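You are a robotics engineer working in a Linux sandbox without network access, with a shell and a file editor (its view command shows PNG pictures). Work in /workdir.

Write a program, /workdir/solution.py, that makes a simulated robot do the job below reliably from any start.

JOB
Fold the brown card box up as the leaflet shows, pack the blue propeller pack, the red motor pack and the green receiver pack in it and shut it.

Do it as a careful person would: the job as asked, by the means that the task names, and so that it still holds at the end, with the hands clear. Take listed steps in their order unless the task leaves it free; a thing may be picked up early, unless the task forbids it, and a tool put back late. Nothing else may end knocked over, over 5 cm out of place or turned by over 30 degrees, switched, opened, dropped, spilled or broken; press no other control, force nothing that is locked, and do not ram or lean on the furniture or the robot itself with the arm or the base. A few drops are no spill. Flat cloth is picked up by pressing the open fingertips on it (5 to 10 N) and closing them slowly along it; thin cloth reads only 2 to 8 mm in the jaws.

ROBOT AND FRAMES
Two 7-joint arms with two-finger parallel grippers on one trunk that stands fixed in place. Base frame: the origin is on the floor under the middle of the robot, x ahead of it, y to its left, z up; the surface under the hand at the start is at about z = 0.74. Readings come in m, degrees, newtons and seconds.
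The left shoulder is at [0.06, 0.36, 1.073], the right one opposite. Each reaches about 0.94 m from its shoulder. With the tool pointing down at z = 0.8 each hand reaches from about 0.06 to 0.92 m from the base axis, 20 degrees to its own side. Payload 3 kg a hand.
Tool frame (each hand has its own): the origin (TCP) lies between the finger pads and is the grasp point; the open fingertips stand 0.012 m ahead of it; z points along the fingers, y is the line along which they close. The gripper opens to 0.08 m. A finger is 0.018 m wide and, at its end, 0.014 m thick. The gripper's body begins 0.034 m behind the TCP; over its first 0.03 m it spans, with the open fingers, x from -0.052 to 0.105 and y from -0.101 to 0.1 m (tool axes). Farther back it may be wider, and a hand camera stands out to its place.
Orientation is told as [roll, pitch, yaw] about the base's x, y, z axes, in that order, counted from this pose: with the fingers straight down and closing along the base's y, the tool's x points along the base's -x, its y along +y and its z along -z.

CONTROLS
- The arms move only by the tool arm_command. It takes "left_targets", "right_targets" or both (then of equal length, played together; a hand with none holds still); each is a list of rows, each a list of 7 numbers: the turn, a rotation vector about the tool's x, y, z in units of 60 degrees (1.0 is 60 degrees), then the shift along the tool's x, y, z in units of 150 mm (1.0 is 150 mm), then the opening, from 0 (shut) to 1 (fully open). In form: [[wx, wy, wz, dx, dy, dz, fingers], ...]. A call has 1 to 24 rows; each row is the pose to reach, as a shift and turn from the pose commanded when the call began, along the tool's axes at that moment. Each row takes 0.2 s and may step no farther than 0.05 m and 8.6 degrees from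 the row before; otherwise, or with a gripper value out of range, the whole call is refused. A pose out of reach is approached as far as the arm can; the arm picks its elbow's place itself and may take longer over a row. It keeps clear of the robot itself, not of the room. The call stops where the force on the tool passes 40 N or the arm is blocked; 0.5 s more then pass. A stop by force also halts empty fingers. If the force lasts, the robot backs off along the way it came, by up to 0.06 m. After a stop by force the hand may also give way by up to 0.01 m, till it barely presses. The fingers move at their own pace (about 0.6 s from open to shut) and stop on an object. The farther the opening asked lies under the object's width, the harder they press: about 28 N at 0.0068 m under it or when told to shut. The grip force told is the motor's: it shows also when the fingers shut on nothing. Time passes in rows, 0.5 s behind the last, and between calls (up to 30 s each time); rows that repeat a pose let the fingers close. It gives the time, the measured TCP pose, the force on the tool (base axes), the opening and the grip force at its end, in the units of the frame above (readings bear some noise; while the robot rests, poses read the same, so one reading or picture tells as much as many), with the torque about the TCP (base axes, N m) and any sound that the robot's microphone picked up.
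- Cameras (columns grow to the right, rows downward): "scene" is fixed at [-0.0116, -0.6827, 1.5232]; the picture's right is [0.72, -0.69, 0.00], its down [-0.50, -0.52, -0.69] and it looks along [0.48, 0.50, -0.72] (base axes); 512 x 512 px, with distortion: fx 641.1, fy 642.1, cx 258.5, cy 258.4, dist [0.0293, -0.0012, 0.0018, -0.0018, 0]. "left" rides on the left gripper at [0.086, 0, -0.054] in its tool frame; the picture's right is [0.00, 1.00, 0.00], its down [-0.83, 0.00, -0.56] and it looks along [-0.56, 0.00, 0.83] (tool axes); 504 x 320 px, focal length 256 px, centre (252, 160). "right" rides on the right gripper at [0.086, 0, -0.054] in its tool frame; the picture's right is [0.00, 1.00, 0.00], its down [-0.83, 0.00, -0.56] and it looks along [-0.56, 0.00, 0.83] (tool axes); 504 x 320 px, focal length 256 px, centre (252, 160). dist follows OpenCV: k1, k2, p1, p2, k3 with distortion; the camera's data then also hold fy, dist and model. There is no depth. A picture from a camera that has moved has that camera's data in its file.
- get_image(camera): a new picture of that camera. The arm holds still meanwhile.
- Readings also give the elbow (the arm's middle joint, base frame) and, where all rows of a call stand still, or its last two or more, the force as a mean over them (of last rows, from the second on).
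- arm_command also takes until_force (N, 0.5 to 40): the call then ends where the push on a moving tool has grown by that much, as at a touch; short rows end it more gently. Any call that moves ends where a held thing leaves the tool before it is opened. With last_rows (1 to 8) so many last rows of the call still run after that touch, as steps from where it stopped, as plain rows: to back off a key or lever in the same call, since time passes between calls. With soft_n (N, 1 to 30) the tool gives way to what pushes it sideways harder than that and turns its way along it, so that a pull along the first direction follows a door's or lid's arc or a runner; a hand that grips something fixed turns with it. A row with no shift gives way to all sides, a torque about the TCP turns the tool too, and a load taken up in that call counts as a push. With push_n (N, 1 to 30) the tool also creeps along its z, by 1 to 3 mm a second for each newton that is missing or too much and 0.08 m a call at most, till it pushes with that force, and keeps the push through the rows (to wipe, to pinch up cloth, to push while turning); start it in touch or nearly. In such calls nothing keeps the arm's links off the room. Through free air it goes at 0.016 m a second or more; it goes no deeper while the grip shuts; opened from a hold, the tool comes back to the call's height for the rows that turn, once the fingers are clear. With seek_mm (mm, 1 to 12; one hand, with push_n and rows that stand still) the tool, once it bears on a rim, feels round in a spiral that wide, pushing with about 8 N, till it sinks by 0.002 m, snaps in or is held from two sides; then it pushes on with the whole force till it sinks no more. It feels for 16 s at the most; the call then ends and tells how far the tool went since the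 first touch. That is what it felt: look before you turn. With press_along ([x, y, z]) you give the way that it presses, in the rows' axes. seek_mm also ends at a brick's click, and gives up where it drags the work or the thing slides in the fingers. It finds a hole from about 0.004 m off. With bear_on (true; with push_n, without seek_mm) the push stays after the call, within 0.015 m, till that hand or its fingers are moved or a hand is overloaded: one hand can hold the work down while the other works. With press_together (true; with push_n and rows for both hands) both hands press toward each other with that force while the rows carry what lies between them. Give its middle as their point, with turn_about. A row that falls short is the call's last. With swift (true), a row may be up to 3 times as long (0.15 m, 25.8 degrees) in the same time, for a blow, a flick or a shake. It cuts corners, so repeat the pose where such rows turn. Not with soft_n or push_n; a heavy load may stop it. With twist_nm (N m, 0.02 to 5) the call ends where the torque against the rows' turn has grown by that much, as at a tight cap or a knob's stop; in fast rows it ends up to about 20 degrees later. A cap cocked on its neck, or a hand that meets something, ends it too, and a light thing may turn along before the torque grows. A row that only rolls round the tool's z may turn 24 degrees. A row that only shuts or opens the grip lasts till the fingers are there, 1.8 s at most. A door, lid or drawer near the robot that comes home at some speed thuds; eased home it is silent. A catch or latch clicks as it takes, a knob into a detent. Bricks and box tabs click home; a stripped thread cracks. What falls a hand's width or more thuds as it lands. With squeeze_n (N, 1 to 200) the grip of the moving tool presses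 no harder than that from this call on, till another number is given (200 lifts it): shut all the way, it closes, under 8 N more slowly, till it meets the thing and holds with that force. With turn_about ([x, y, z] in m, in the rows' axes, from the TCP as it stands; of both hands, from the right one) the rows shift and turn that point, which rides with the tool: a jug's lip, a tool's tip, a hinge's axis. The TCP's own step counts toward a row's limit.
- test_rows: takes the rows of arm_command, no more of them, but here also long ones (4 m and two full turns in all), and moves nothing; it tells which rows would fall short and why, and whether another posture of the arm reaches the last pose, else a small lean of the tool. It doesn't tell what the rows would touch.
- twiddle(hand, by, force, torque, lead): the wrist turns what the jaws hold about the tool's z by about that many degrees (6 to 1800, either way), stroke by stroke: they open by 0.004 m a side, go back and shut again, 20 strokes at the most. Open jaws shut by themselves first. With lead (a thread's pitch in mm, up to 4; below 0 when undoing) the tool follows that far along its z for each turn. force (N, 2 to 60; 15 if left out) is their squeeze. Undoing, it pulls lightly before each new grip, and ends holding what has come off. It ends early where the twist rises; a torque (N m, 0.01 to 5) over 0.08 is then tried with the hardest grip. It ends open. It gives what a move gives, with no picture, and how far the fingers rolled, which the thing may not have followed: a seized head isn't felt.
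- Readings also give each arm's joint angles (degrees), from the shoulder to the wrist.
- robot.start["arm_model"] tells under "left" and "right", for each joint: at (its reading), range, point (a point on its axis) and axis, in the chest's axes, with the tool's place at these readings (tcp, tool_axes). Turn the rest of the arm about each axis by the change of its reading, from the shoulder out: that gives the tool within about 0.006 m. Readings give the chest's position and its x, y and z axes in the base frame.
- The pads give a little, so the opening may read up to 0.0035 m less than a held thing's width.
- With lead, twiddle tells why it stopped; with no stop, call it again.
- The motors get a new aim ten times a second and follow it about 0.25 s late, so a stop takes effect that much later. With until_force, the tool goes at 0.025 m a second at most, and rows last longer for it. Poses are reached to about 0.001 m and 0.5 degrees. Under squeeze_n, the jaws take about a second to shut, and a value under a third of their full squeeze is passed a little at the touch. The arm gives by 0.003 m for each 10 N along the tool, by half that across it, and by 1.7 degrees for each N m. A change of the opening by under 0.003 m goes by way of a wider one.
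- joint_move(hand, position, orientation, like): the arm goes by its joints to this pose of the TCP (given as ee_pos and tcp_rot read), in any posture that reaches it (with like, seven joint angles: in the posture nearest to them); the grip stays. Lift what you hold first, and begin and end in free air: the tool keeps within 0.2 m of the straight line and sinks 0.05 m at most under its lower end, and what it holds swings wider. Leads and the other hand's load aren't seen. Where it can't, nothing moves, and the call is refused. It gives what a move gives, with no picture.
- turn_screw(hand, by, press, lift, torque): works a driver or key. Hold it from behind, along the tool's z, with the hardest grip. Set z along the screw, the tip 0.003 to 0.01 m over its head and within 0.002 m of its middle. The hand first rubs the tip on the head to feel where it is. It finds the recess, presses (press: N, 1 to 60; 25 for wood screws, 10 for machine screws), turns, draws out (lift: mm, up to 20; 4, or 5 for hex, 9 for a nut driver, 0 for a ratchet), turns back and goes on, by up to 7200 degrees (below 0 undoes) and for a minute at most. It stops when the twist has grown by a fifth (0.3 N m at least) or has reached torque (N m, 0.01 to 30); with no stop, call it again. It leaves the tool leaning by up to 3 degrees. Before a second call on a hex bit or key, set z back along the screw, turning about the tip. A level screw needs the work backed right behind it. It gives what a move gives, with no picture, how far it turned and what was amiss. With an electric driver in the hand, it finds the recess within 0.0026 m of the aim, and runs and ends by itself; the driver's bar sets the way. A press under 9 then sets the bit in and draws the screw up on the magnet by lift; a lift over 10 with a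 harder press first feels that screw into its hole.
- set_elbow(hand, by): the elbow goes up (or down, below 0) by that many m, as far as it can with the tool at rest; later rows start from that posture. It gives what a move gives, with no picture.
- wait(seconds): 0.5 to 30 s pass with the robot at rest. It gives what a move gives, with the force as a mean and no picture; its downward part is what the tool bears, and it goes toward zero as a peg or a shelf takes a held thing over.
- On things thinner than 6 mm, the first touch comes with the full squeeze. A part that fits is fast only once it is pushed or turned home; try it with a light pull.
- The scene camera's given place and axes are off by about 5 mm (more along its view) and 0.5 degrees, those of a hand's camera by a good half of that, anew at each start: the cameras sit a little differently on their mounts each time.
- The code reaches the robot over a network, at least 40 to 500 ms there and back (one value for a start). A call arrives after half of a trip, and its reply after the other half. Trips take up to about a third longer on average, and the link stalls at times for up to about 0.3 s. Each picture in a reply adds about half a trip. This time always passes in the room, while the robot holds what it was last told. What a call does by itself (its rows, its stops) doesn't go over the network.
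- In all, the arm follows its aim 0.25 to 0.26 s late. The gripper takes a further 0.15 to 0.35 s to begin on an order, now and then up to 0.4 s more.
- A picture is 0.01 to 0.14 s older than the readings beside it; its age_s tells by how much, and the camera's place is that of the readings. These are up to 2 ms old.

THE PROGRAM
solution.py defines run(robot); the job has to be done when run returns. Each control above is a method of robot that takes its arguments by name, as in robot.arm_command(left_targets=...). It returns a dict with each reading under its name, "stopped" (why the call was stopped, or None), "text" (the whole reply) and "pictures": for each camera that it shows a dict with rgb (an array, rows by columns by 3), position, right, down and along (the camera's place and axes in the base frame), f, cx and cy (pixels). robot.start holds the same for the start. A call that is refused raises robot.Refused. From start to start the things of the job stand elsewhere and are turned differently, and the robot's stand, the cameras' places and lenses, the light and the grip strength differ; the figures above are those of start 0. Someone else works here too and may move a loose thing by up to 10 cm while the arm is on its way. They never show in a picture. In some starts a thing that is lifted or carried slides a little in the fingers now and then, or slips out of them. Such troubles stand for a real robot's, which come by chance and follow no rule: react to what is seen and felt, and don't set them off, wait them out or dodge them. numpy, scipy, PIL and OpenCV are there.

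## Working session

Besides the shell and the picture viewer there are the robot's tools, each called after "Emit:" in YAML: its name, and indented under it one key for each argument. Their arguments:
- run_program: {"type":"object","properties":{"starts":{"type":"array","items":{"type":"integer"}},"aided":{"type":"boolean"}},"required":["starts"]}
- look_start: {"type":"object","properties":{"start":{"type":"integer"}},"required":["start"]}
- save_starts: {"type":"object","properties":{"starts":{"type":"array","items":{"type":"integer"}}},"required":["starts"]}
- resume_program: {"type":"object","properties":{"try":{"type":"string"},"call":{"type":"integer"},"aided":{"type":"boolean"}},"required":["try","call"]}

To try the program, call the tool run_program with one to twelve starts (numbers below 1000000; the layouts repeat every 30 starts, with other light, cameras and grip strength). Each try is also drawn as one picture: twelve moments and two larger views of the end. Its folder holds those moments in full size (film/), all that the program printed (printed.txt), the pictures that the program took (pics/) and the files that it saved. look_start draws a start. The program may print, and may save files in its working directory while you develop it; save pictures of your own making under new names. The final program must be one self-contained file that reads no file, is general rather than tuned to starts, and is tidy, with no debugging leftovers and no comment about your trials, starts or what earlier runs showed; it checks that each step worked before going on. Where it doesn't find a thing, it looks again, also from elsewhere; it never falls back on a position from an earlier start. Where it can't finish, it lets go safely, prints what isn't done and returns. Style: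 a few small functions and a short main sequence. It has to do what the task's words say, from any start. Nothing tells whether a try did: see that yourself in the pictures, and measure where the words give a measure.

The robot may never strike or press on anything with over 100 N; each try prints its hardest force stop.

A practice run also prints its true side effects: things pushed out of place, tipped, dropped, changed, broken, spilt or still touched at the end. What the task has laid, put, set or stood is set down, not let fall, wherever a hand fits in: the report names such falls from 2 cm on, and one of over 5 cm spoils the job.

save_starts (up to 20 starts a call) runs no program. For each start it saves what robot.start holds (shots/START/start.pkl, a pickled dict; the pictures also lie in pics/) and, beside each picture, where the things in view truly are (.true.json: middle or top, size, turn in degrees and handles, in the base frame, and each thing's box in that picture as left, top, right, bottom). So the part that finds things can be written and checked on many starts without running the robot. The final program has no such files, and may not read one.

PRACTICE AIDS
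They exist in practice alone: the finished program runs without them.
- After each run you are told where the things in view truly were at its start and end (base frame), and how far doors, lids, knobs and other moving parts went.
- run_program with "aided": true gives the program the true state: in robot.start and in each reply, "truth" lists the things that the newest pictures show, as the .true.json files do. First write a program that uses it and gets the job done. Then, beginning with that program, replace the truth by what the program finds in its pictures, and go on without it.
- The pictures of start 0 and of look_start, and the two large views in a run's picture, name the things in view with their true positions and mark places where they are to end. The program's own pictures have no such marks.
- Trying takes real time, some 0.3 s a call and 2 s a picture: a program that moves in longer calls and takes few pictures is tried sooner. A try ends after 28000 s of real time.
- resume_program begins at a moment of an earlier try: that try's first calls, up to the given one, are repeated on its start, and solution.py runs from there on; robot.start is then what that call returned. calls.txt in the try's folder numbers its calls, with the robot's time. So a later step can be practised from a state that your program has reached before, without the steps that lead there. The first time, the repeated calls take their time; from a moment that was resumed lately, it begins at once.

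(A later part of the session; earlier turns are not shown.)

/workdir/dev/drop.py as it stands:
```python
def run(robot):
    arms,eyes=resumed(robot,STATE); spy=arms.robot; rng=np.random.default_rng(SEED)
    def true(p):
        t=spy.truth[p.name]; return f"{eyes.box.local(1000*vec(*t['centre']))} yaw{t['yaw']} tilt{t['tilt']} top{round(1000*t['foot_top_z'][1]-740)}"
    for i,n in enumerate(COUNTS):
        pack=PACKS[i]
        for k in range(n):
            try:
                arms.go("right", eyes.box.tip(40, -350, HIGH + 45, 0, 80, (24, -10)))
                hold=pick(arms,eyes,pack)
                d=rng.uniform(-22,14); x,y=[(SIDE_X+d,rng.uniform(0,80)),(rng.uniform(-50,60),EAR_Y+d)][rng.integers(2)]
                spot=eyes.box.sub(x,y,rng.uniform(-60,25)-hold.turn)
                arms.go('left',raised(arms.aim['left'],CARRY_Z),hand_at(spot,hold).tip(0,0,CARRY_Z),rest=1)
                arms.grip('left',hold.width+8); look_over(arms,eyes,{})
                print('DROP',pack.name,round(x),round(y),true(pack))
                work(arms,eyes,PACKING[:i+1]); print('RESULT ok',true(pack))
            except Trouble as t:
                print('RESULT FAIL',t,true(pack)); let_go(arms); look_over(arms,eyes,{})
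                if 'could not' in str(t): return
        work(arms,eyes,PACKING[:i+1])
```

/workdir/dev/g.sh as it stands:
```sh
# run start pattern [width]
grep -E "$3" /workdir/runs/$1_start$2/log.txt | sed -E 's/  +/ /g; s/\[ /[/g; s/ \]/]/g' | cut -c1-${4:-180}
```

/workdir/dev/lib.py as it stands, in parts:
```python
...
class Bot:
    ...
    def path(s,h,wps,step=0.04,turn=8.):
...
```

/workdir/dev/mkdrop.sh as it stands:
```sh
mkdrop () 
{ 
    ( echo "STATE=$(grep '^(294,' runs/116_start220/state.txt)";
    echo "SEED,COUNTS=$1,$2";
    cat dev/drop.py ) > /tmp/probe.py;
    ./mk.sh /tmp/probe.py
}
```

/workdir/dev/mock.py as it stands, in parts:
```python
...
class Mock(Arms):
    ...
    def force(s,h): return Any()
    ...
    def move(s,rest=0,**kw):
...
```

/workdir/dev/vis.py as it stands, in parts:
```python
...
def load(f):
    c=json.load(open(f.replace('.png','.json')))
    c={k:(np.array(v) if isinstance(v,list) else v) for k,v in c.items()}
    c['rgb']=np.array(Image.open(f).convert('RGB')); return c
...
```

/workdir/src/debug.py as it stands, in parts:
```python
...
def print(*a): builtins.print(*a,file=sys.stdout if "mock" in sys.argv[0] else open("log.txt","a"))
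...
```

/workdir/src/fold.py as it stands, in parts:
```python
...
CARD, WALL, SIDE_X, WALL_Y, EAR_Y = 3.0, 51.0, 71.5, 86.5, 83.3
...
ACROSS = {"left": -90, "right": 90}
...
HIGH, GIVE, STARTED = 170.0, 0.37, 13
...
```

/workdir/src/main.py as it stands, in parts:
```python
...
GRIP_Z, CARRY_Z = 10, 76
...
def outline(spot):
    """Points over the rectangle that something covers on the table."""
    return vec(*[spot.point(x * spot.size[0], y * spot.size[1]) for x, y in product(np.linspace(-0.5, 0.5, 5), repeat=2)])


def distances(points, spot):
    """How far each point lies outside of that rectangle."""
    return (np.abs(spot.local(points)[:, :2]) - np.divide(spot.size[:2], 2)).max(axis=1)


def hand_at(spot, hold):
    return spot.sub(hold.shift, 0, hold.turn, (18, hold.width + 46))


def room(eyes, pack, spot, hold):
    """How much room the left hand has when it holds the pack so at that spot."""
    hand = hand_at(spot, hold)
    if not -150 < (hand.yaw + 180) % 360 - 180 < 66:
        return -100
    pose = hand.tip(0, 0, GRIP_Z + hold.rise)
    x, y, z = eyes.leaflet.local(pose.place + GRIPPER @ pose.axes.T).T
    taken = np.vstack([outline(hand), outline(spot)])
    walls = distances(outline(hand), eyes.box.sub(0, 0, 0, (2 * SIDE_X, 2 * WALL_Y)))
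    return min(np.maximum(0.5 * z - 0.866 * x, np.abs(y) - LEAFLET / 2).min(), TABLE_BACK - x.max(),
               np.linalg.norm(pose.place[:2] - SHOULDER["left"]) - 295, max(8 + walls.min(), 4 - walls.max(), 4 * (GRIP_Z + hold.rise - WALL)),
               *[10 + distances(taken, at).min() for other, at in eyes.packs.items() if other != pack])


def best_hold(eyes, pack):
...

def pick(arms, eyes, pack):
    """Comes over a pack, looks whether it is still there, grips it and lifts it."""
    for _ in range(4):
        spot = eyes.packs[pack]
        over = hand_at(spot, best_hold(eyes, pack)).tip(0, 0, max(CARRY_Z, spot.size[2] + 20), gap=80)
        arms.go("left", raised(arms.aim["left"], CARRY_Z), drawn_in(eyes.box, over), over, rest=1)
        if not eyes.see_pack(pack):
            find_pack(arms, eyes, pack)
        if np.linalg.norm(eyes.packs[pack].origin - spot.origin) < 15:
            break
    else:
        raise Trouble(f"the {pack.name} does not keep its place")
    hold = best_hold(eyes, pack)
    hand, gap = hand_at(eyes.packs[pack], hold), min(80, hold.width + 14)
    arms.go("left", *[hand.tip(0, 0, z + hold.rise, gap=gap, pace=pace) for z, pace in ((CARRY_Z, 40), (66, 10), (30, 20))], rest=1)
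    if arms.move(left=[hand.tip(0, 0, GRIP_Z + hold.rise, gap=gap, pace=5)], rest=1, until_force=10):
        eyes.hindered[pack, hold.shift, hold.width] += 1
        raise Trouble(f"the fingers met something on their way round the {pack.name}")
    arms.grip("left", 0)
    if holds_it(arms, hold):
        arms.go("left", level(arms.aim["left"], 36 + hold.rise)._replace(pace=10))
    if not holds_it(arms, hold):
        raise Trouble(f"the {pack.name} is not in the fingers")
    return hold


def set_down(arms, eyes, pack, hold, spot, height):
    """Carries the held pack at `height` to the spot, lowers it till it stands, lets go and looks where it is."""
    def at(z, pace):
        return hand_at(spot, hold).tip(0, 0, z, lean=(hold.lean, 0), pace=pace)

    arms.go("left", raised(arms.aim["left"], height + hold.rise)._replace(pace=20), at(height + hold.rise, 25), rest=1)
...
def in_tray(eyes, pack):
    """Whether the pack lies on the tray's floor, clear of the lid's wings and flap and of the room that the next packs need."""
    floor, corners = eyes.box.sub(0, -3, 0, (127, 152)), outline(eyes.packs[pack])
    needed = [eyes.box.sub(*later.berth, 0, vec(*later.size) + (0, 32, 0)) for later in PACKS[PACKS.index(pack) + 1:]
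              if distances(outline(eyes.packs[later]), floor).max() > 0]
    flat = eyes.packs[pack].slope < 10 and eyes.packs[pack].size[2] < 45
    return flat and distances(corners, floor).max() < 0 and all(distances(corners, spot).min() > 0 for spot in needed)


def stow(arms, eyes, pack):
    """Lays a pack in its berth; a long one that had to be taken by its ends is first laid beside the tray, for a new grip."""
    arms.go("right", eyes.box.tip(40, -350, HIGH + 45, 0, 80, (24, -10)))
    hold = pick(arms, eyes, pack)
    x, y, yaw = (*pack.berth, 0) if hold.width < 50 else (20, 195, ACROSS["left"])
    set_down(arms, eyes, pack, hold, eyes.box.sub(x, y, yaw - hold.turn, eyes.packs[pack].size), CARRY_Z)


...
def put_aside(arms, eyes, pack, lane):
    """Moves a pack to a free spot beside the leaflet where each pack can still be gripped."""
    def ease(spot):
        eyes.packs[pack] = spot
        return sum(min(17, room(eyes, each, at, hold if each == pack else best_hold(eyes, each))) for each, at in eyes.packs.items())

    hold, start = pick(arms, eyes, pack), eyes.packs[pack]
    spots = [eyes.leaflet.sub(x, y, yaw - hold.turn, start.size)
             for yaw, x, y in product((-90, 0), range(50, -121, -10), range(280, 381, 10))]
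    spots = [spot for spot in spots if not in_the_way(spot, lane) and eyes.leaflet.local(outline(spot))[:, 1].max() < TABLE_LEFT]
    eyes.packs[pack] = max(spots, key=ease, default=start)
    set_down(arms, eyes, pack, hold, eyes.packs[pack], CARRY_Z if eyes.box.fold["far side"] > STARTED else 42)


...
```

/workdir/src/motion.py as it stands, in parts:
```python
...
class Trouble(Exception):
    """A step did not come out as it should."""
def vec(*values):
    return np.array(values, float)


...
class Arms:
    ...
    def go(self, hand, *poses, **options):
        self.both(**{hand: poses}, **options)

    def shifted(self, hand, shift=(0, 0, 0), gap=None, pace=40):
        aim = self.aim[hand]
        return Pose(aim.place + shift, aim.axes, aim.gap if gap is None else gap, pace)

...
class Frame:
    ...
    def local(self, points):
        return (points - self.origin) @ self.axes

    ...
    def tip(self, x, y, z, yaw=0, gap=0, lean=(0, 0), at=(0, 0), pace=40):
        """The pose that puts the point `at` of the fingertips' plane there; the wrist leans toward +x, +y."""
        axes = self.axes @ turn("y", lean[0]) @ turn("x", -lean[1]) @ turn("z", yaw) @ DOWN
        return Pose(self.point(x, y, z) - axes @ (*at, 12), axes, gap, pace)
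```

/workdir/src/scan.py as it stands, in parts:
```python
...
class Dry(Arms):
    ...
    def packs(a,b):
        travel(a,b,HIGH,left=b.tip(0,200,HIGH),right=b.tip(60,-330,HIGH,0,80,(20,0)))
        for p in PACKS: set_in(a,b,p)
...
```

```bash
cd /workdir; cat > dev/ed.py <<'E'
def sub(path, pairs):
    s=open(path).read()
    for a,b in pairs:
        assert s.count(a)==1,(path,a,s.count(a))
        s=s.replace(a,b)
    open(path,'w').write(s)
E
python3 - <<'E'
import sys; sys.path[:0]=['dev']
from ed import sub
sub('src/main.py',[
('''    walls = distances(outline(hand), eyes.box.sub(0, 0, 0, (2 * SIDE_X, 2 * WALL_Y)))
''','''    walls = distances(outline(hand), inside(eyes.box))
'''),
('max(8 + walls.min(), 4 - walls.max(), 4 * (GRIP_Z + hold.rise - WALL)),','max(walls.min(), 4 - walls.max(), 4 * (GRIP_Z + hold.rise - WALL)),'),
('''def hand_at(spot, hold):''','''def inside(box, margin=0):
    return box.sub(0, -2, 0, vec(140, 160) - margin)


def hand_at(spot, hold):'''),
('''    floor, corners = eyes.box.sub(0, -3, 0, (127, 152)), outline''','''    floor, corners = inside(eyes.box, (13, 10)), outline'''),
('''def pick(arms, eyes, pack):
    """Comes over a pack, looks whether it is still there, grips it and lifts it."""
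''','''def come_over(arms, eyes, pack):
    """Comes over a pack and looks whether it is still there."""
'''),
('''            break
    else:
        raise Trouble(f"the {pack.name} does not keep its place")
    hold = best_hold(eyes, pack)
''','''            return
    raise Trouble(f"the {pack.name} does not keep its place")


def drag(arms, eyes, pack):
    """Presses lightly on a pack that lies too near the tray's walls for the fingers, and draws it away from them."""
    start, top = eyes.box.local(eyes.packs[pack].origin)[:2], eyes.packs[pack].size[2]
    beyond = np.abs(start) > (SIDE_X, WALL_Y)
    way = 30 * np.sign(start) * beyond if beyond.any() else 0.8 * vec(*pack.berth) - start
    touch = start + 10 * way / np.linalg.norm(way)
    arms.go("left", eyes.box.tip(*touch, max(CARRY_Z, top + 20)), rest=4)
    arms.move(left=[eyes.box.tip(*touch, GRIP_Z, pace=4)], rest=1, until_force=4)
    arms.go("left", arms.shifted("left", (0, 0, GIVE * (arms.force("left")[2] - 6))), rest=1)
    arms.move(left=[arms.shifted("left", eyes.box.axes @ (*way, 0), pace=5)], rest=1, until_force=15)


def pick(arms, eyes, pack):
    """Grips the pack under the hand and lifts it."""
    hold = best_hold(eyes, pack)
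'''),
('((CARRY_Z, 40), (66, 10), (30, 20))','((CARRY_Z, 40), (62, 10))'),
('''    hold = pick(arms, eyes, pack)
    x, y, yaw = (*pack.berth, 0) if hold.width < 50 else (20, 195, ACROSS["left"])
''','''    come_over(arms, eyes, pack)
    spot, hold = eyes.packs[pack], best_hold(eyes, pack)
    if distances(outline(spot), inside(eyes.box)).min() < 35 and room(eyes, pack, spot, hold) < 4 + 8 * eyes.hindered[pack, hold.shift, hold.width]:
        return drag(arms, eyes, pack)
    hold = pick(arms, eyes, pack)
    x, y, yaw = (*pack.berth, 0) if hold.width < 50 else (20, 138, ACROSS["left"])
'''),
('''    hold, start = pick(''','''    come_over(arms, eyes, pack)
    hold, start = pick('''),
])
sub('dev/drop.py',[('hold=pick(arms,eyes,pack)','come_over(arms,eyes,pack); hold=pick(arms,eyes,pack)')])
E
python3 dev/mock.py | cut -c1-230
python3 - <<'E'
import sys; sys.path[:0]=['dev']; sys.argv=['x']
import json,glob
for s in range(30):
    T={}
    for f in glob.glob(f'shots/{s}/pics/*.true.json'):
        t=json.load(open(f)); t=t.get('things',t) if isinstance(t,dict) else t
        for x in t: T[x['name']]=x['centre']
    print(s,T['box leaflet'][:2],T.get('label carton',[0,0])[:2],end=' | ')
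E
. dev/mkdrop.sh; mkdrop 1 "(5,4,4)"
```

```text
0 2241 square[ 414. -162.] slide[414. -83.] b0/0 room36  r0/180 room104  g0/0 room19 
1 2432 b-21/0 room11{'g': 11} ->[-50. 320.]-90 room18 g0/0 room33 ->[-110.  340.]0 room24 square[ 414. -218.] shove68 slide[414. -83.] b21/0 room17  r0/180 room60  g0/0 room85 
2 2288 square[414. -37.] b0/180 room44  r0/0 room85  g0/90 room15 ->[-168.  171.]-180 room51 g0/180 room20 
3 2333 r0/0 room60 ->[ 50. 280.]-90 room18 square[ 464. -171.] slide[464. -60.] b0/0 room91  r0/0 room18  g0/180 room70 
4 2389 square[ 464. -180.] g0/180 room30 ->[ 50. 280.]-270 room18 b0/0 room58 ->[-20. 280.]-90 room23 slide[464. -60.] b0/0 room23  r0/180 room68  g0/180 room18 
5 2211 square[ 414. -140.] slide[414. -83.] b0/0 room78  r0/0 room36  g0/0 room68 
6 2362 b0/180 room45 ->[-30. 340.]-270 room18 square[464. -30.] b0/180 room18  r0/180 room77  g0/90 room29 ->[-168.  228.]-180 room51 g0/180 room20 
7 2440 r0/0 room44 ->[ 50. 280.]-90 room18 b0/0 room89 ->[-20. 280.]-90 room11 square[ 358. -147.] shove57 slide[358.  15.] b0/0 room11{'g': 11}  r0/0 room18  g0/180 room31 
8 2223 square[ 414. -104.] slide[414. -83.] b0/180 room36  r0/90 room30  g0/180 room86 
9 2312 r0/180 room84 ->[ 50. 280.]-270 room18 square[ 464. -188.] slide[464. -60.] b0/180 room21  r0/180 room18  g0/0 room26 
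10 2367 b0/0 room102 ->[-50. 320.]-90 room22 square[ 350. -208.] shove118 slide[350.  15.] b0/0 room22  r0/90 room27  g0/0 room32 
11 2184 square[464. -24.] b0/180 room36  r0/0 room40  g0/0 room66 
12 2455 g0/0 room44 ->[-10. 280.]-90 room33 r0/0 room107 ->[-50. 360.]-90 room19 square[ 364. -151.] shove61 slide[364.  15.] b0/0 room21  r0/0 room38  g0/0 room40 
13 2447 r0/0 room29 ->[ 50. 290.]-90 room19 b0/180 room81 ->[-20. 340.]-270 room18 square[ 364. -158.] shove68 slide[364.  15.] b0/180 room18  r0/0 room19  g0/180 room33 
14 2447 square[ 464. -212.] shove32 r0/0 room52 ->[ 50. 280.]-90 room18 b0/0 room136 ->[-120.  340.]-90 room26 slide[464. -60.] b0/0 room26  r0/0 room18  g0/180 room25 
15 2565 g0/0 room26 ->[ 50. 280.]-90 room18 b0/0 room38 ->[  0. 340.]-90 room26 r0/180 room119 ->[ 50. 360.]-180 room18 square[ 364. -247.] shove157 slide[364.  15.] b21/0 room11{'g': 11}  r0/90 room33  g0/0 room18 
16 2443 g0/0 room28 ->[ 50. 350.]-90 room28 b0/0 room70 ->[-20. 310.]-90 room18 square[ 366. -127.] shove37 slide[366.  15.] b0/0 room18  r11/180 room12{'leaf': 12}  g0/0 room33 
17 2223 square[ 464. -154.] slide[464. -60.] b0/0 room47  r0/0 room21  g0/0 room83 
18 2346 r0/180 room47 ->[-30. 360.]-270 room20 square[ 364. -115.] shove25 slide[364.  15.] b0/0 room22  r0/180 room28  g0/0 room53 
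19 2312 square[ 514. -137.] r0/-90 room47 ->[ 50. 280.]0 room18 slide[514. -20.] b0/0 room65  r0/-90 room18  g0/180 room81 
20 2193 square[464. -66.] b0/0 room36  r0/0 room67  g0/180 room35 
21 2297 square[ 514. -112.] slide[514. -20.] b0/180 room42  r0/0 room74  g0/90 room20 ->[-168.  288.]-180 room51 g0/180 room20 
22 2228 square[ 466. -156.] slide[466. -59.] b0/180 room61  r0/0 room66  g0/180 room19 
23 2213 square[364. -81.] slide[364.  15.] b-21/180 room16  r0/90 room33  g0/180 room60 
24 2414 r0/0 room28 ->[ 50. 280.]-90 room18 b0/180 room110 ->[  0. 340.]-270 room23 square[ 464. -171.] slide[464. -60.] b0/180 room23  r0/0 room18  g0/0 room65 
25 2317 b0/0 room65 ->[-50. 340.]-90 room18 square[ 464. -179.] slide[464. -60.] b0/0 room18  r0/0 room26  g0/0 room109 
26 2270 square[ 414. -206.] shove56 slide[414. -83.] b0/0 room38  r0/-90 room33  g0/0 room84 
27 2525 r0/180 room87 ->[ 50. 350.]-270 room33 b0/0 room143 ->[-30. 340.]-90 room18 square[ 414. -251.] shove101 slide[414. -83.] b0/0 room18  r0/180 room33  g0/90 room28 ->[-168.  325.]-180 room51 g0/180 room20 
28 2214 square[ 466. -166.] slide[466. -58.] b0/0 room31  r0/180 room50  g0/180 room47 
29 2528 g0/0 room60 ->[ 50. 280.]-90 room18 r0/90 room24 ->[ 50. 340.]-180 room21 b0/0 room130 ->[-20. 280.]-90 room23 square[ 416. -207.] shove56 slide[416. -82.] b0/0 room23  r0/90 room21  g0/0 room18 
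builtTraceback (most recent call last):
  File "<stdin>", line 7, in <module>
KeyError: 'centre'
```

Emit:
resume_program:
  try: "116_start220"
  call: 294
  aided: true

```text
start 220: the program ran to its end; ended at 1412 s after 478 calls; force stops 2, the hardest at 40 N; side effects: parcel motor was dropped, not set down; red motor pack was let fall 6 cm into its place; picture: runs/120_start220/film.png
truly, at the start (base frame, m): brown card box middle [0.391, -0.208, 0.741], turned -174.0 degrees; blue propeller pack middle [0.362, 0.103, 0.749], turned 23.0 degrees; brown card box inside top [0.392, -0.209, 0.743], turned -174.0 degrees; red motor pack middle [0.542, 0.076, 0.75], turned -159.0 degrees; green receiver pack middle [0.574, 0.143, 0.748], turned 0.0 degrees; box leaflet middle [0.635, -0.201, 0.873], turned -90.0 degrees; brown card box left side middle [0.488, -0.197, 0.741], turned to -0.0 degrees (shut 90.0, open 0.0); brown card box left back ear middle [0.5, -0.308, 0.741], turned to 0.0 degrees (shut 90.0, open 0.0); brown card box back wall middle [0.404, -0.319, 0.741], turned to -0.0 degrees (shut 90.0, open 0.0); brown card box left front ear middle [0.475, -0.085, 0.741], turned to -0.0 degrees (shut 90.0, open 0.0); brown card box front wall middle [0.379, -0.096, 0.741], turned to -0.0 degrees (shut 90.0, open 0.0); brown card box right side middle [0.295, -0.218, 0.741], turned to -0.0 degrees (shut 90.0, open 0.0); brown card box right back ear middle [0.307, -0.329, 0.741], turned to 0.0 degrees (shut 90.0, open 0.0); brown card box left lid wing middle [0.502, -0.419, 0.741], turned to 0.0 degrees (shut 90.0, open 0.0); brown card box wall top middle [0.376, -0.067, 0.741], turned to -0.0 degrees (shut 90.0,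 open 0.0); brown card box lid middle [0.415, -0.426, 0.741], turned to 0.0 degrees (shut 90.0, open 0.0)
truly, at the end (base frame, m): brown card box middle [0.356, 0.011, 0.741], turned -178.0 degrees; blue propeller pack middle [0.363, -0.028, 0.752], turned 0.0 degrees; brown card box inside top [0.356, 0.009, 0.743], turned -178.0 degrees; red motor pack middle [0.384, 0.062, 0.765], turned -86.0 degrees; green receiver pack middle [0.329, 0.037, 0.76], turned -178.0 degrees; brown card box lid flap middle [0.366, -0.274, 0.855], turned to 48.5 degrees (shut 90.0, open 0.0); brown card box left lid wing middle [0.43, -0.187, 0.819], turned to 89.1 degrees (shut 90.0, open 0.0); brown card box lid middle [0.363, -0.195, 0.8], turned to -1.8 degrees (shut 90.0, open 0.0); brown card box right lid wing middle [0.296, -0.191, 0.819], turned to 89.4 degrees (shut 90.0, open 0.0); brown card box wall top middle [0.354, 0.094, 0.793], turned to 87.5 degrees (shut 90.0, open 0.0); brown card box left front ear middle [0.396, 0.096, 0.767], turned to 89.6 degrees (shut 90.0, open 0.0); brown card box front wall middle [0.354, 0.098, 0.767], turned to 89.4 degrees (shut 90.0, open 0.0); brown card box inner wall middle [0.354, 0.091, 0.768], turned to 91.7 degrees (shut 90.0, open 0.0); brown card box right front ear middle [0.311, 0.093, 0.767], turned to 89.6 degrees (shut 90.0, open 0.0); brown card box left back ear middle [0.402, -0.071, 0.767], turned to 89.5 degrees (shut 90.0, open 0.0); brown card box back wall middle [0.36, -0.098, 0.753], turned to 27.2 degrees (shut 90.0, open 0.0)
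truly, parts that move: brown card box left side turns from 90 (shut) to 0 (open) degrees: -0 at the start, -0 to 89.1 on the way, 89 at the end; brown card box left back ear turns from 90 (shut) to 0 (open) degrees: 0 at the start, 0 to 89.7 on the way, 89.5 at the end; brown card box back wall turns from 90 (shut) to 0 (open) degrees: -0 at the start, -0 to 31.8 on the way, 27.2 at the end; brown card box left front ear turns from 90 (shut) to 0 (open) degrees: -0 at the start, -0 to 89.6 on the way, 89.6 at the end; brown card box front wall turns from 90 (shut) to 0 (open) degrees: -0 at the start, -0 to 89.5 on the way, 89.4 at the end; brown card box right side turns from 90 (shut) to 0 (open) degrees: -0 at the start, -0 to 89.1 on the way, 89 at the end; brown card box right back ear turns from 90 (shut) to 0 (open) degrees: 0 at the start, 0 to 88.6 on the way, 87.9 at the end; brown card box left lid wing turns from 90 (shut) to 0 (open) degrees: 0 at the start, 0 to 89.2 on the way, 89.1 at the end
```

```bash
cd /workdir; cat > dev/d.sh <<'E'
bash /workdir/dev/g.sh $1 $2 "${3:-DROP|RESULT|LEAN|While|drag|passed its}" 400 | sed -E 's/ (fs|FW|ns|fw|wt|iw|nw|f|bw|l|nbe|fbe)=-?[0-9]+//g; s/; the commanded.*//; s/\(the readings.*//; s/err \[[^]]*\]//; s/While trying to pack the [a-z]+ [a-z]+ pack/W/; s/\[.stopped in row [0-9]+ \(left hand\): the force on the tool/stop/; s/changed by as.*//' | cut -c1-150
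E
bash dev/d.sh 120 220
```

```text
DROP blue propeller pack -34 80 [-33.1 80.9 63.] yaw-34.0 tilt5 top75
LEAN True [-31.9 80.4] -33 [84.9 34. 73.8] 3 true [-33.1 80.9 63.] -34.0 5 [0.791, 0.815]
LEAN True [-31.5 80.2] -34 [85.7 34. 76.6] 7 true [-33.1 80.9 63.] -34.0 5 [0.791, 0.815]
RESULT ok [-1.2 -38.3 12.] yaw-1.0 tilt0 top21
DROP blue propeller pack -5 77 [-16.9 39.2 12.] yaw2.0 tilt180 top21
[63] drag:978 L[-11.4 29.7 75.1] g0.1/21 F[0 0 0] b[-1 -1 0]-0 
[64] drag:979 L[-11.3 28.9 21.1] g0.1/21 F[0 1 2] b[-1 -2 0]-0 stop 
[65] drag:979 b[-1 -2 0]-0 
[66] drag:980 L[-11.3 28.8 21.] g0.1/21 F[-2 1 6] b[-1 -2 0]-0 
[67] drag:981 L[-9.7 24.6 21.1] g0.1/21 F[-1 0 4] b[0 -2 0]-0 stop 
[68] drag:981 lF[-1 1 6] b[0 -2 0]-0 
[75] drag:978 L[-12.4 28.4 75.7] g0.1/21 F[0 0 0] b[-1 -1 0]-0 
[76] drag:979 L[-11.6 29.5 21.4] g0.1/22 F[1 1 0] b[-1 -1 0]-0 stop 
[77] drag:979 b[-1 -1 0]-0 
[78] drag:980 L[-11.6 29.5 21.3] g0.1/22 F[-2 1 5] b[-1 -1 0]-0 
[79] drag:981 L[-5.1 -7.8 21.1] g0.1/21 F[0 -1 2] b[3 -23 0]1 stop 
[80] drag:981 lF[-1 1 6] b[3 -23 0]1 
W: the fingers met something on their way round the blue propeller pack
W: the fingers met something on their way round the blue propeller pack
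W: the fingers met something on their way round the blue propeller pack
[122] drag:978 L[-11. 24.8 74.8] g0.1/21 F[0 0 0] b[-1 -1 0]0 
[123] drag:979 L[-11. 26.5 21.2] g0.1/21 F[0 0 0] b[-1 -1 0]0 stop 
[124] drag:979 b[-1 -1 0]0 
[125] drag:980 L[-11. 26.3 21.1] g0.1/21 F[-1 0 5] b[-1 -1 0]0 
[126] drag:981 L[-9.5 19.7 21.1] g14.0/0 F[0 -2 1] b[-1 -2 0]0 stop passed its limit at 40 N 
[127] drag:981 b[-1 -3 0]0 
[128] drag:981 L[-8.3 14.2 21.4] g0.1/0 F[-1 1 1] R[39.5 -348.5 213.] g79.9/0 F[0 -1 1] b[-1 -4 0]0 stop passed its limit at 40 N 
[129] drag:981 b[-1 -4 0]0 
[130] drag:981 L[-6.3 8.4 21.2] g0.3/0 F[-1 0 5] R[39.5 -348.5 213.1] g79.9/0 F[0 1 0] b[0 -4 0]0 stop 
[131] drag:981 lF[-1 1 6] b[0 -4 0]0 
RESULT ok [-3.8 -38.2 12.] yaw0.0 tilt180 top21
DROP blue propeller pack 9 62 [7.9 53.1 20.] yaw5.0 tilt90 top37
[166] drag:978 L[9.1 42.7 75.8] g0.0/21 F[0 0 0] b[-1 -1 0]0 
[167] drag:979 L[9.1 42.4 37.2] g0.0/20 F[0 0 2] b[-1 -1 0]0 stop 
[168] drag:979 b[-1 -1 0]0 
[169] drag:980 L[9.3 42.6 37.] g0.0/20 F[-2 -1 5] b[-1 -1 0]0 
[170] drag:981 L[-1. -40.2 35.2] g0.0/22 F[0 0 0] b[-4 1 0]0 
[178] drag:978 L[10.6 23.9 76.4] g0.0/19 F[0 0 0] b[-1 -1 -1]-0 
[179] drag:979 L[9.4 23.4 21.2] g0.0/19 F[0 0 1] b[-1 -1 -1]-0 stop 
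[180] drag:979 b[-1 -1 -1]-0 
[181] drag:980 L[9.5 23.2 21.1] g0.0/19 F[-1 2 5] b[-1 -1 -1]-0 
[182] drag:981 L[3.6 -12.9 21.] g0.0/20 F[1 0 4] b[-4 -20 -1]-0 stop 
[183] drag:981 lF[1 1 4] b[-4 -20 -1]-0 
RESULT ok [-2.8 -38.6 12.] yaw0.0 tilt0 top21
DROP blue propeller pack 60 36 [53.2 38.5 45.] yaw-32.0 tilt55 top87
RESULT ok [53.2 38.5 45.] yaw-32.0 tilt55 top87
LEAN True [54.2 37.6] -26 [72.7 34. 84.9] 52 true [53.2 38.5 45.] -32.0 55 [0.743, 0.827]
LEAN True [54.6 37.1] -26 [75.8 34. 84.1] 50 true [53.2 38.5 45.] -32.0 55 [0.743, 0.827]
DROP blue propeller pack 57 21 [50.1 27.7 44.] yaw-17.0 tilt61 top85
LEAN True [51.6 26.6] -18 [56. 34. 82.1] 62 true [50.1 27.7 44.] -17.0 61 [0.743, 0.825]
RESULT ok [4.2 -39.6 12.] yaw0.0 tilt0 top21
DROP red motor pack 85 77 [132.3 64.1 10.] yaw-87.0 tilt180 top20
RESULT ok [31. 25.6 13.] yaw0.0 tilt180 top23
DROP red motor pack 59 13 [1. 0.6 13.] yaw-93.0 tilt0 top23
RESULT ok [31.7 25.5 13.] yaw0.0 tilt0 top23
DROP red motor pack 17 84 [17.9 81.8 64.] yaw18.0 tilt3 top76
RESULT ok [17.9 81.8 64.] yaw18.0 tilt3 top76
LEAN True [20.4 80.5] -73 [42.6 44. 73.8] 8 true [17.9 81.8 64.] 18.0 3 [0.793, 0.816]
LEAN True [20.8 81.1] -164 [48.1 40. 76.2] 13 true [17.9 81.8 64.] 18.0 3 [0.793, 0.816]
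DROP red motor pack 51 42 [27.5 50. 25.] yaw-120.0 tilt90 top47
RESULT ok [27.5 50. 25.] yaw-120.0 tilt90 top47
DROP green receiver pack 80 47 [80.4 44.6 77.] yaw12.0 tilt1 top86
RESULT ok [-26.9 24.2 11.] yaw-179.0 tilt180 top20
DROP green receiver pack 68 41 [66.4 40.5 61.] yaw-170.0 tilt171 top74
RESULT ok [66.4 40.5 61.] yaw-170.0 tilt171 top74
LEAN True [69.8 39.4] -173 [58.9 34. 68.2] 3 true [66.4 40.5 61.] -170.0 171 [0.787, 0.814]
LEAN True [70.3 38.9] -173 [58.9 34. 67.] 3 true [66.4 40.5 61.] -170.0 171 [0.787, 0.814]
RESULT FAIL the fingers met something on their way round the green receiver pack [66.4 40.5 61.] yaw-170.0 tilt171 top74
LEAN True [66.7 40.3] -174 [60.7 34. 79.1] 11 true [66.5 40.1 60.] -169.0 171 [0.787, 0.814]
DROP green receiver pack 74 63 [84.6 117.8 17.] yaw90.0 tilt90 top34
RESULT ok [-28.1 25.6 20.] yaw-178.0 tilt90 top37
```

```bash
cd /workdir; bash dev/d.sh 120 220 "^(SEE)?\[(8[2-9]|9[0-9]|10[0-9]|11[0-9]|13[2-9]|14[0-5])\]" | grep -v "let_go\|stow\|travel"; bash dev/d.sh 120 220 "." | grep -B9 "RESULT FAIL"
```

```text
SEE[83] box True 0.85 [360. -5.1 -0.5]  FW106/89 B[-16 36] R[181 82] G[213 149]
[85] come_over:964 L[-17.4 36.6 76.4] g79.9/0 F[0 0 0] b[-1 -1 -1]1 
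SEE[86] blue True [360. -5.1 -0.5]  FW106/89 B[-12 37]![4.7 -0.5] R[181 82] G[213 149]
[87] pick:988 L[-10.6 36.8 61.] g48.1/0 F[0 1 0] b[-1 -1 -1]1 
[88] pick:989 L[-10.2 35.7 22.6] g47.9/0 F[-1 0 1] b[-1 4 -1]1 stop 
[89] pick:989 b[-1 4 -1]1 
SEE[94] box True 0.94 [360. 6.7 -0.5]  FW106/90 B[-16 34] R[181 70] G[213 137]
[96] come_over:964 L[-36.4 34.5 75.3] g79.9/0 F[0 -1 0] b[-1 -2 0]0 
SEE[97] blue False [360. 6.7 -0.5]  FW106/90 B[-16 34] R[181 70] G[213 137]
[98] find_pack:952 L[11.2 94.4 239.1] g79.9/0 F[1 0 0] b[-1 -2 0]0 
SEE[99] blue True [360. 6.7 -0.5]  FW106/90 B[-15 35] R[182 70] G[213 137]
[100] pick:988 L[-36.3 31.8 61.7] g48.0/0 F[0 0 0] b[-1 -2 0]0 
[101] pick:989 L[-36.7 32.4 22.2] g48.0/0 F[0 0 1] b[-1 0 0]-1 stop 
[102] pick:989 b[-1 1 0]-1 
SEE[107] box True 0.93 [360. 15.6 -1.1]  FW106/90 B[-16 34] R[181 63] G[212 131]
[109] come_over:964 L[3.6 35.1 75.] g79.6/0 F[0 -1 0] b[-2 -1 0]0 
SEE[110] blue True [360. 15.6 -1.1]  FW106/90 B[-15 35] R[181 63] G[212 131]
[111] pick:988 L[4. 36.4 62.7] g47.7/0 F[0 -1 0] b[-2 -1 0]0 
[112] pick:989 L[7. 34.2 22.] g47.7/0 F[0 1 2] b[-1 1 0]0 stop 
[113] pick:989 b[-1 1 0]0 
SEE[118] box True 0.93 [361.2 26. -0.5]  FW106/89 B[-16 33] R[180 51] G[212 118]
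SEE[134] box True 0.88 [361.9 22.9 -0.4]  FW106/89 B[-15 28] R[180 54] G[211 121]
[136] come_over:964 L[-18.3 27.7 75.3] g80.0/0 F[1 -1 0] b[-1 -1 0]0 
SEE[137] blue True [361.9 22.9 -0.4]  FW106/89 B[-11 29]![4.6 -0.2] R[180 54] G[211 121]
[138] pick:988 L[-10.3 27.6 61.7] g48.1/0 F[1 0 0] b[-1 -1 0]0 
[139] pick:989 L[-10.1 28.5 10.5] g48.1/0 F[0 -1 1] b[-1 -1 0]0 
[140] grip:142 L[-10. 28.4 10.5] g32.5/27 F[-1 0 2] b[-1 -1 0]0 
[141] pick:994 L[-10.1 28.1 36.1] g32.5/26 F[0 0 -1] b[-1 -1 0]0 
[142] set_down:1005 L[0.7 -39.1 76.2] g32.5/27 F[0 0 0] b[-1 -1 0]0 
[143] set_down:1008 L[2.1 -38.3 10.5] g32.5/27 F[1 0 0] b[-1 -1 0]0 stop 
[144] set_down:1008 b[-1 -1 0]0 
[145] grip:142 L[2.1 -38.2 10.5] g40.8/0 F[0 0 0] b[-1 -1 0]0 
SEE[428] green False [356.8 8.1 0.4]  FW106/89 B[5 -42] R[30 48]T G[70 39]![3.4 -1.]T
[429] find_pack:952 L[19. 59. 239.1] g79.6/0 F[0 0 0] b[-1 -1 0]1 
SEE[430] green False [356.8 8.1 0.4]  FW106/89 B[5 -42] R[30 48]T G[70 39]![3.4 -1.]T
[431] find_pack:952 L[16.1 161.3 242.8] g79.6/0 F[0 1 0] b[-1 -1 0]1 
SEE[432] green False [356.8 8.1 0.4]  FW106/89 B[6 -42] R[30 48]T G[70 39]![3.4 -1.]T
LEAN True [70.3 38.9] -173 [58.9 34. 67.] 3 true [66.4 40.5 61.] -170.0 171 [0.787, 0.814]
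[433] pick:988 L[70. 39.1 103.3] g47.6/0 F[0 -1 0] b[-1 -1 0]1 
[434] pick:989 L[70.2 40.2 52.8] g47.4/0 F[0 0 0] b[-1 -1 0]-0 stop 
[435] pick:989 b[-1 -1 0]-0 
RESULT FAIL the fingers met something on their way round the green receiver pack [66.4 40.5 61.] yaw-170.0 tilt171 top74
```

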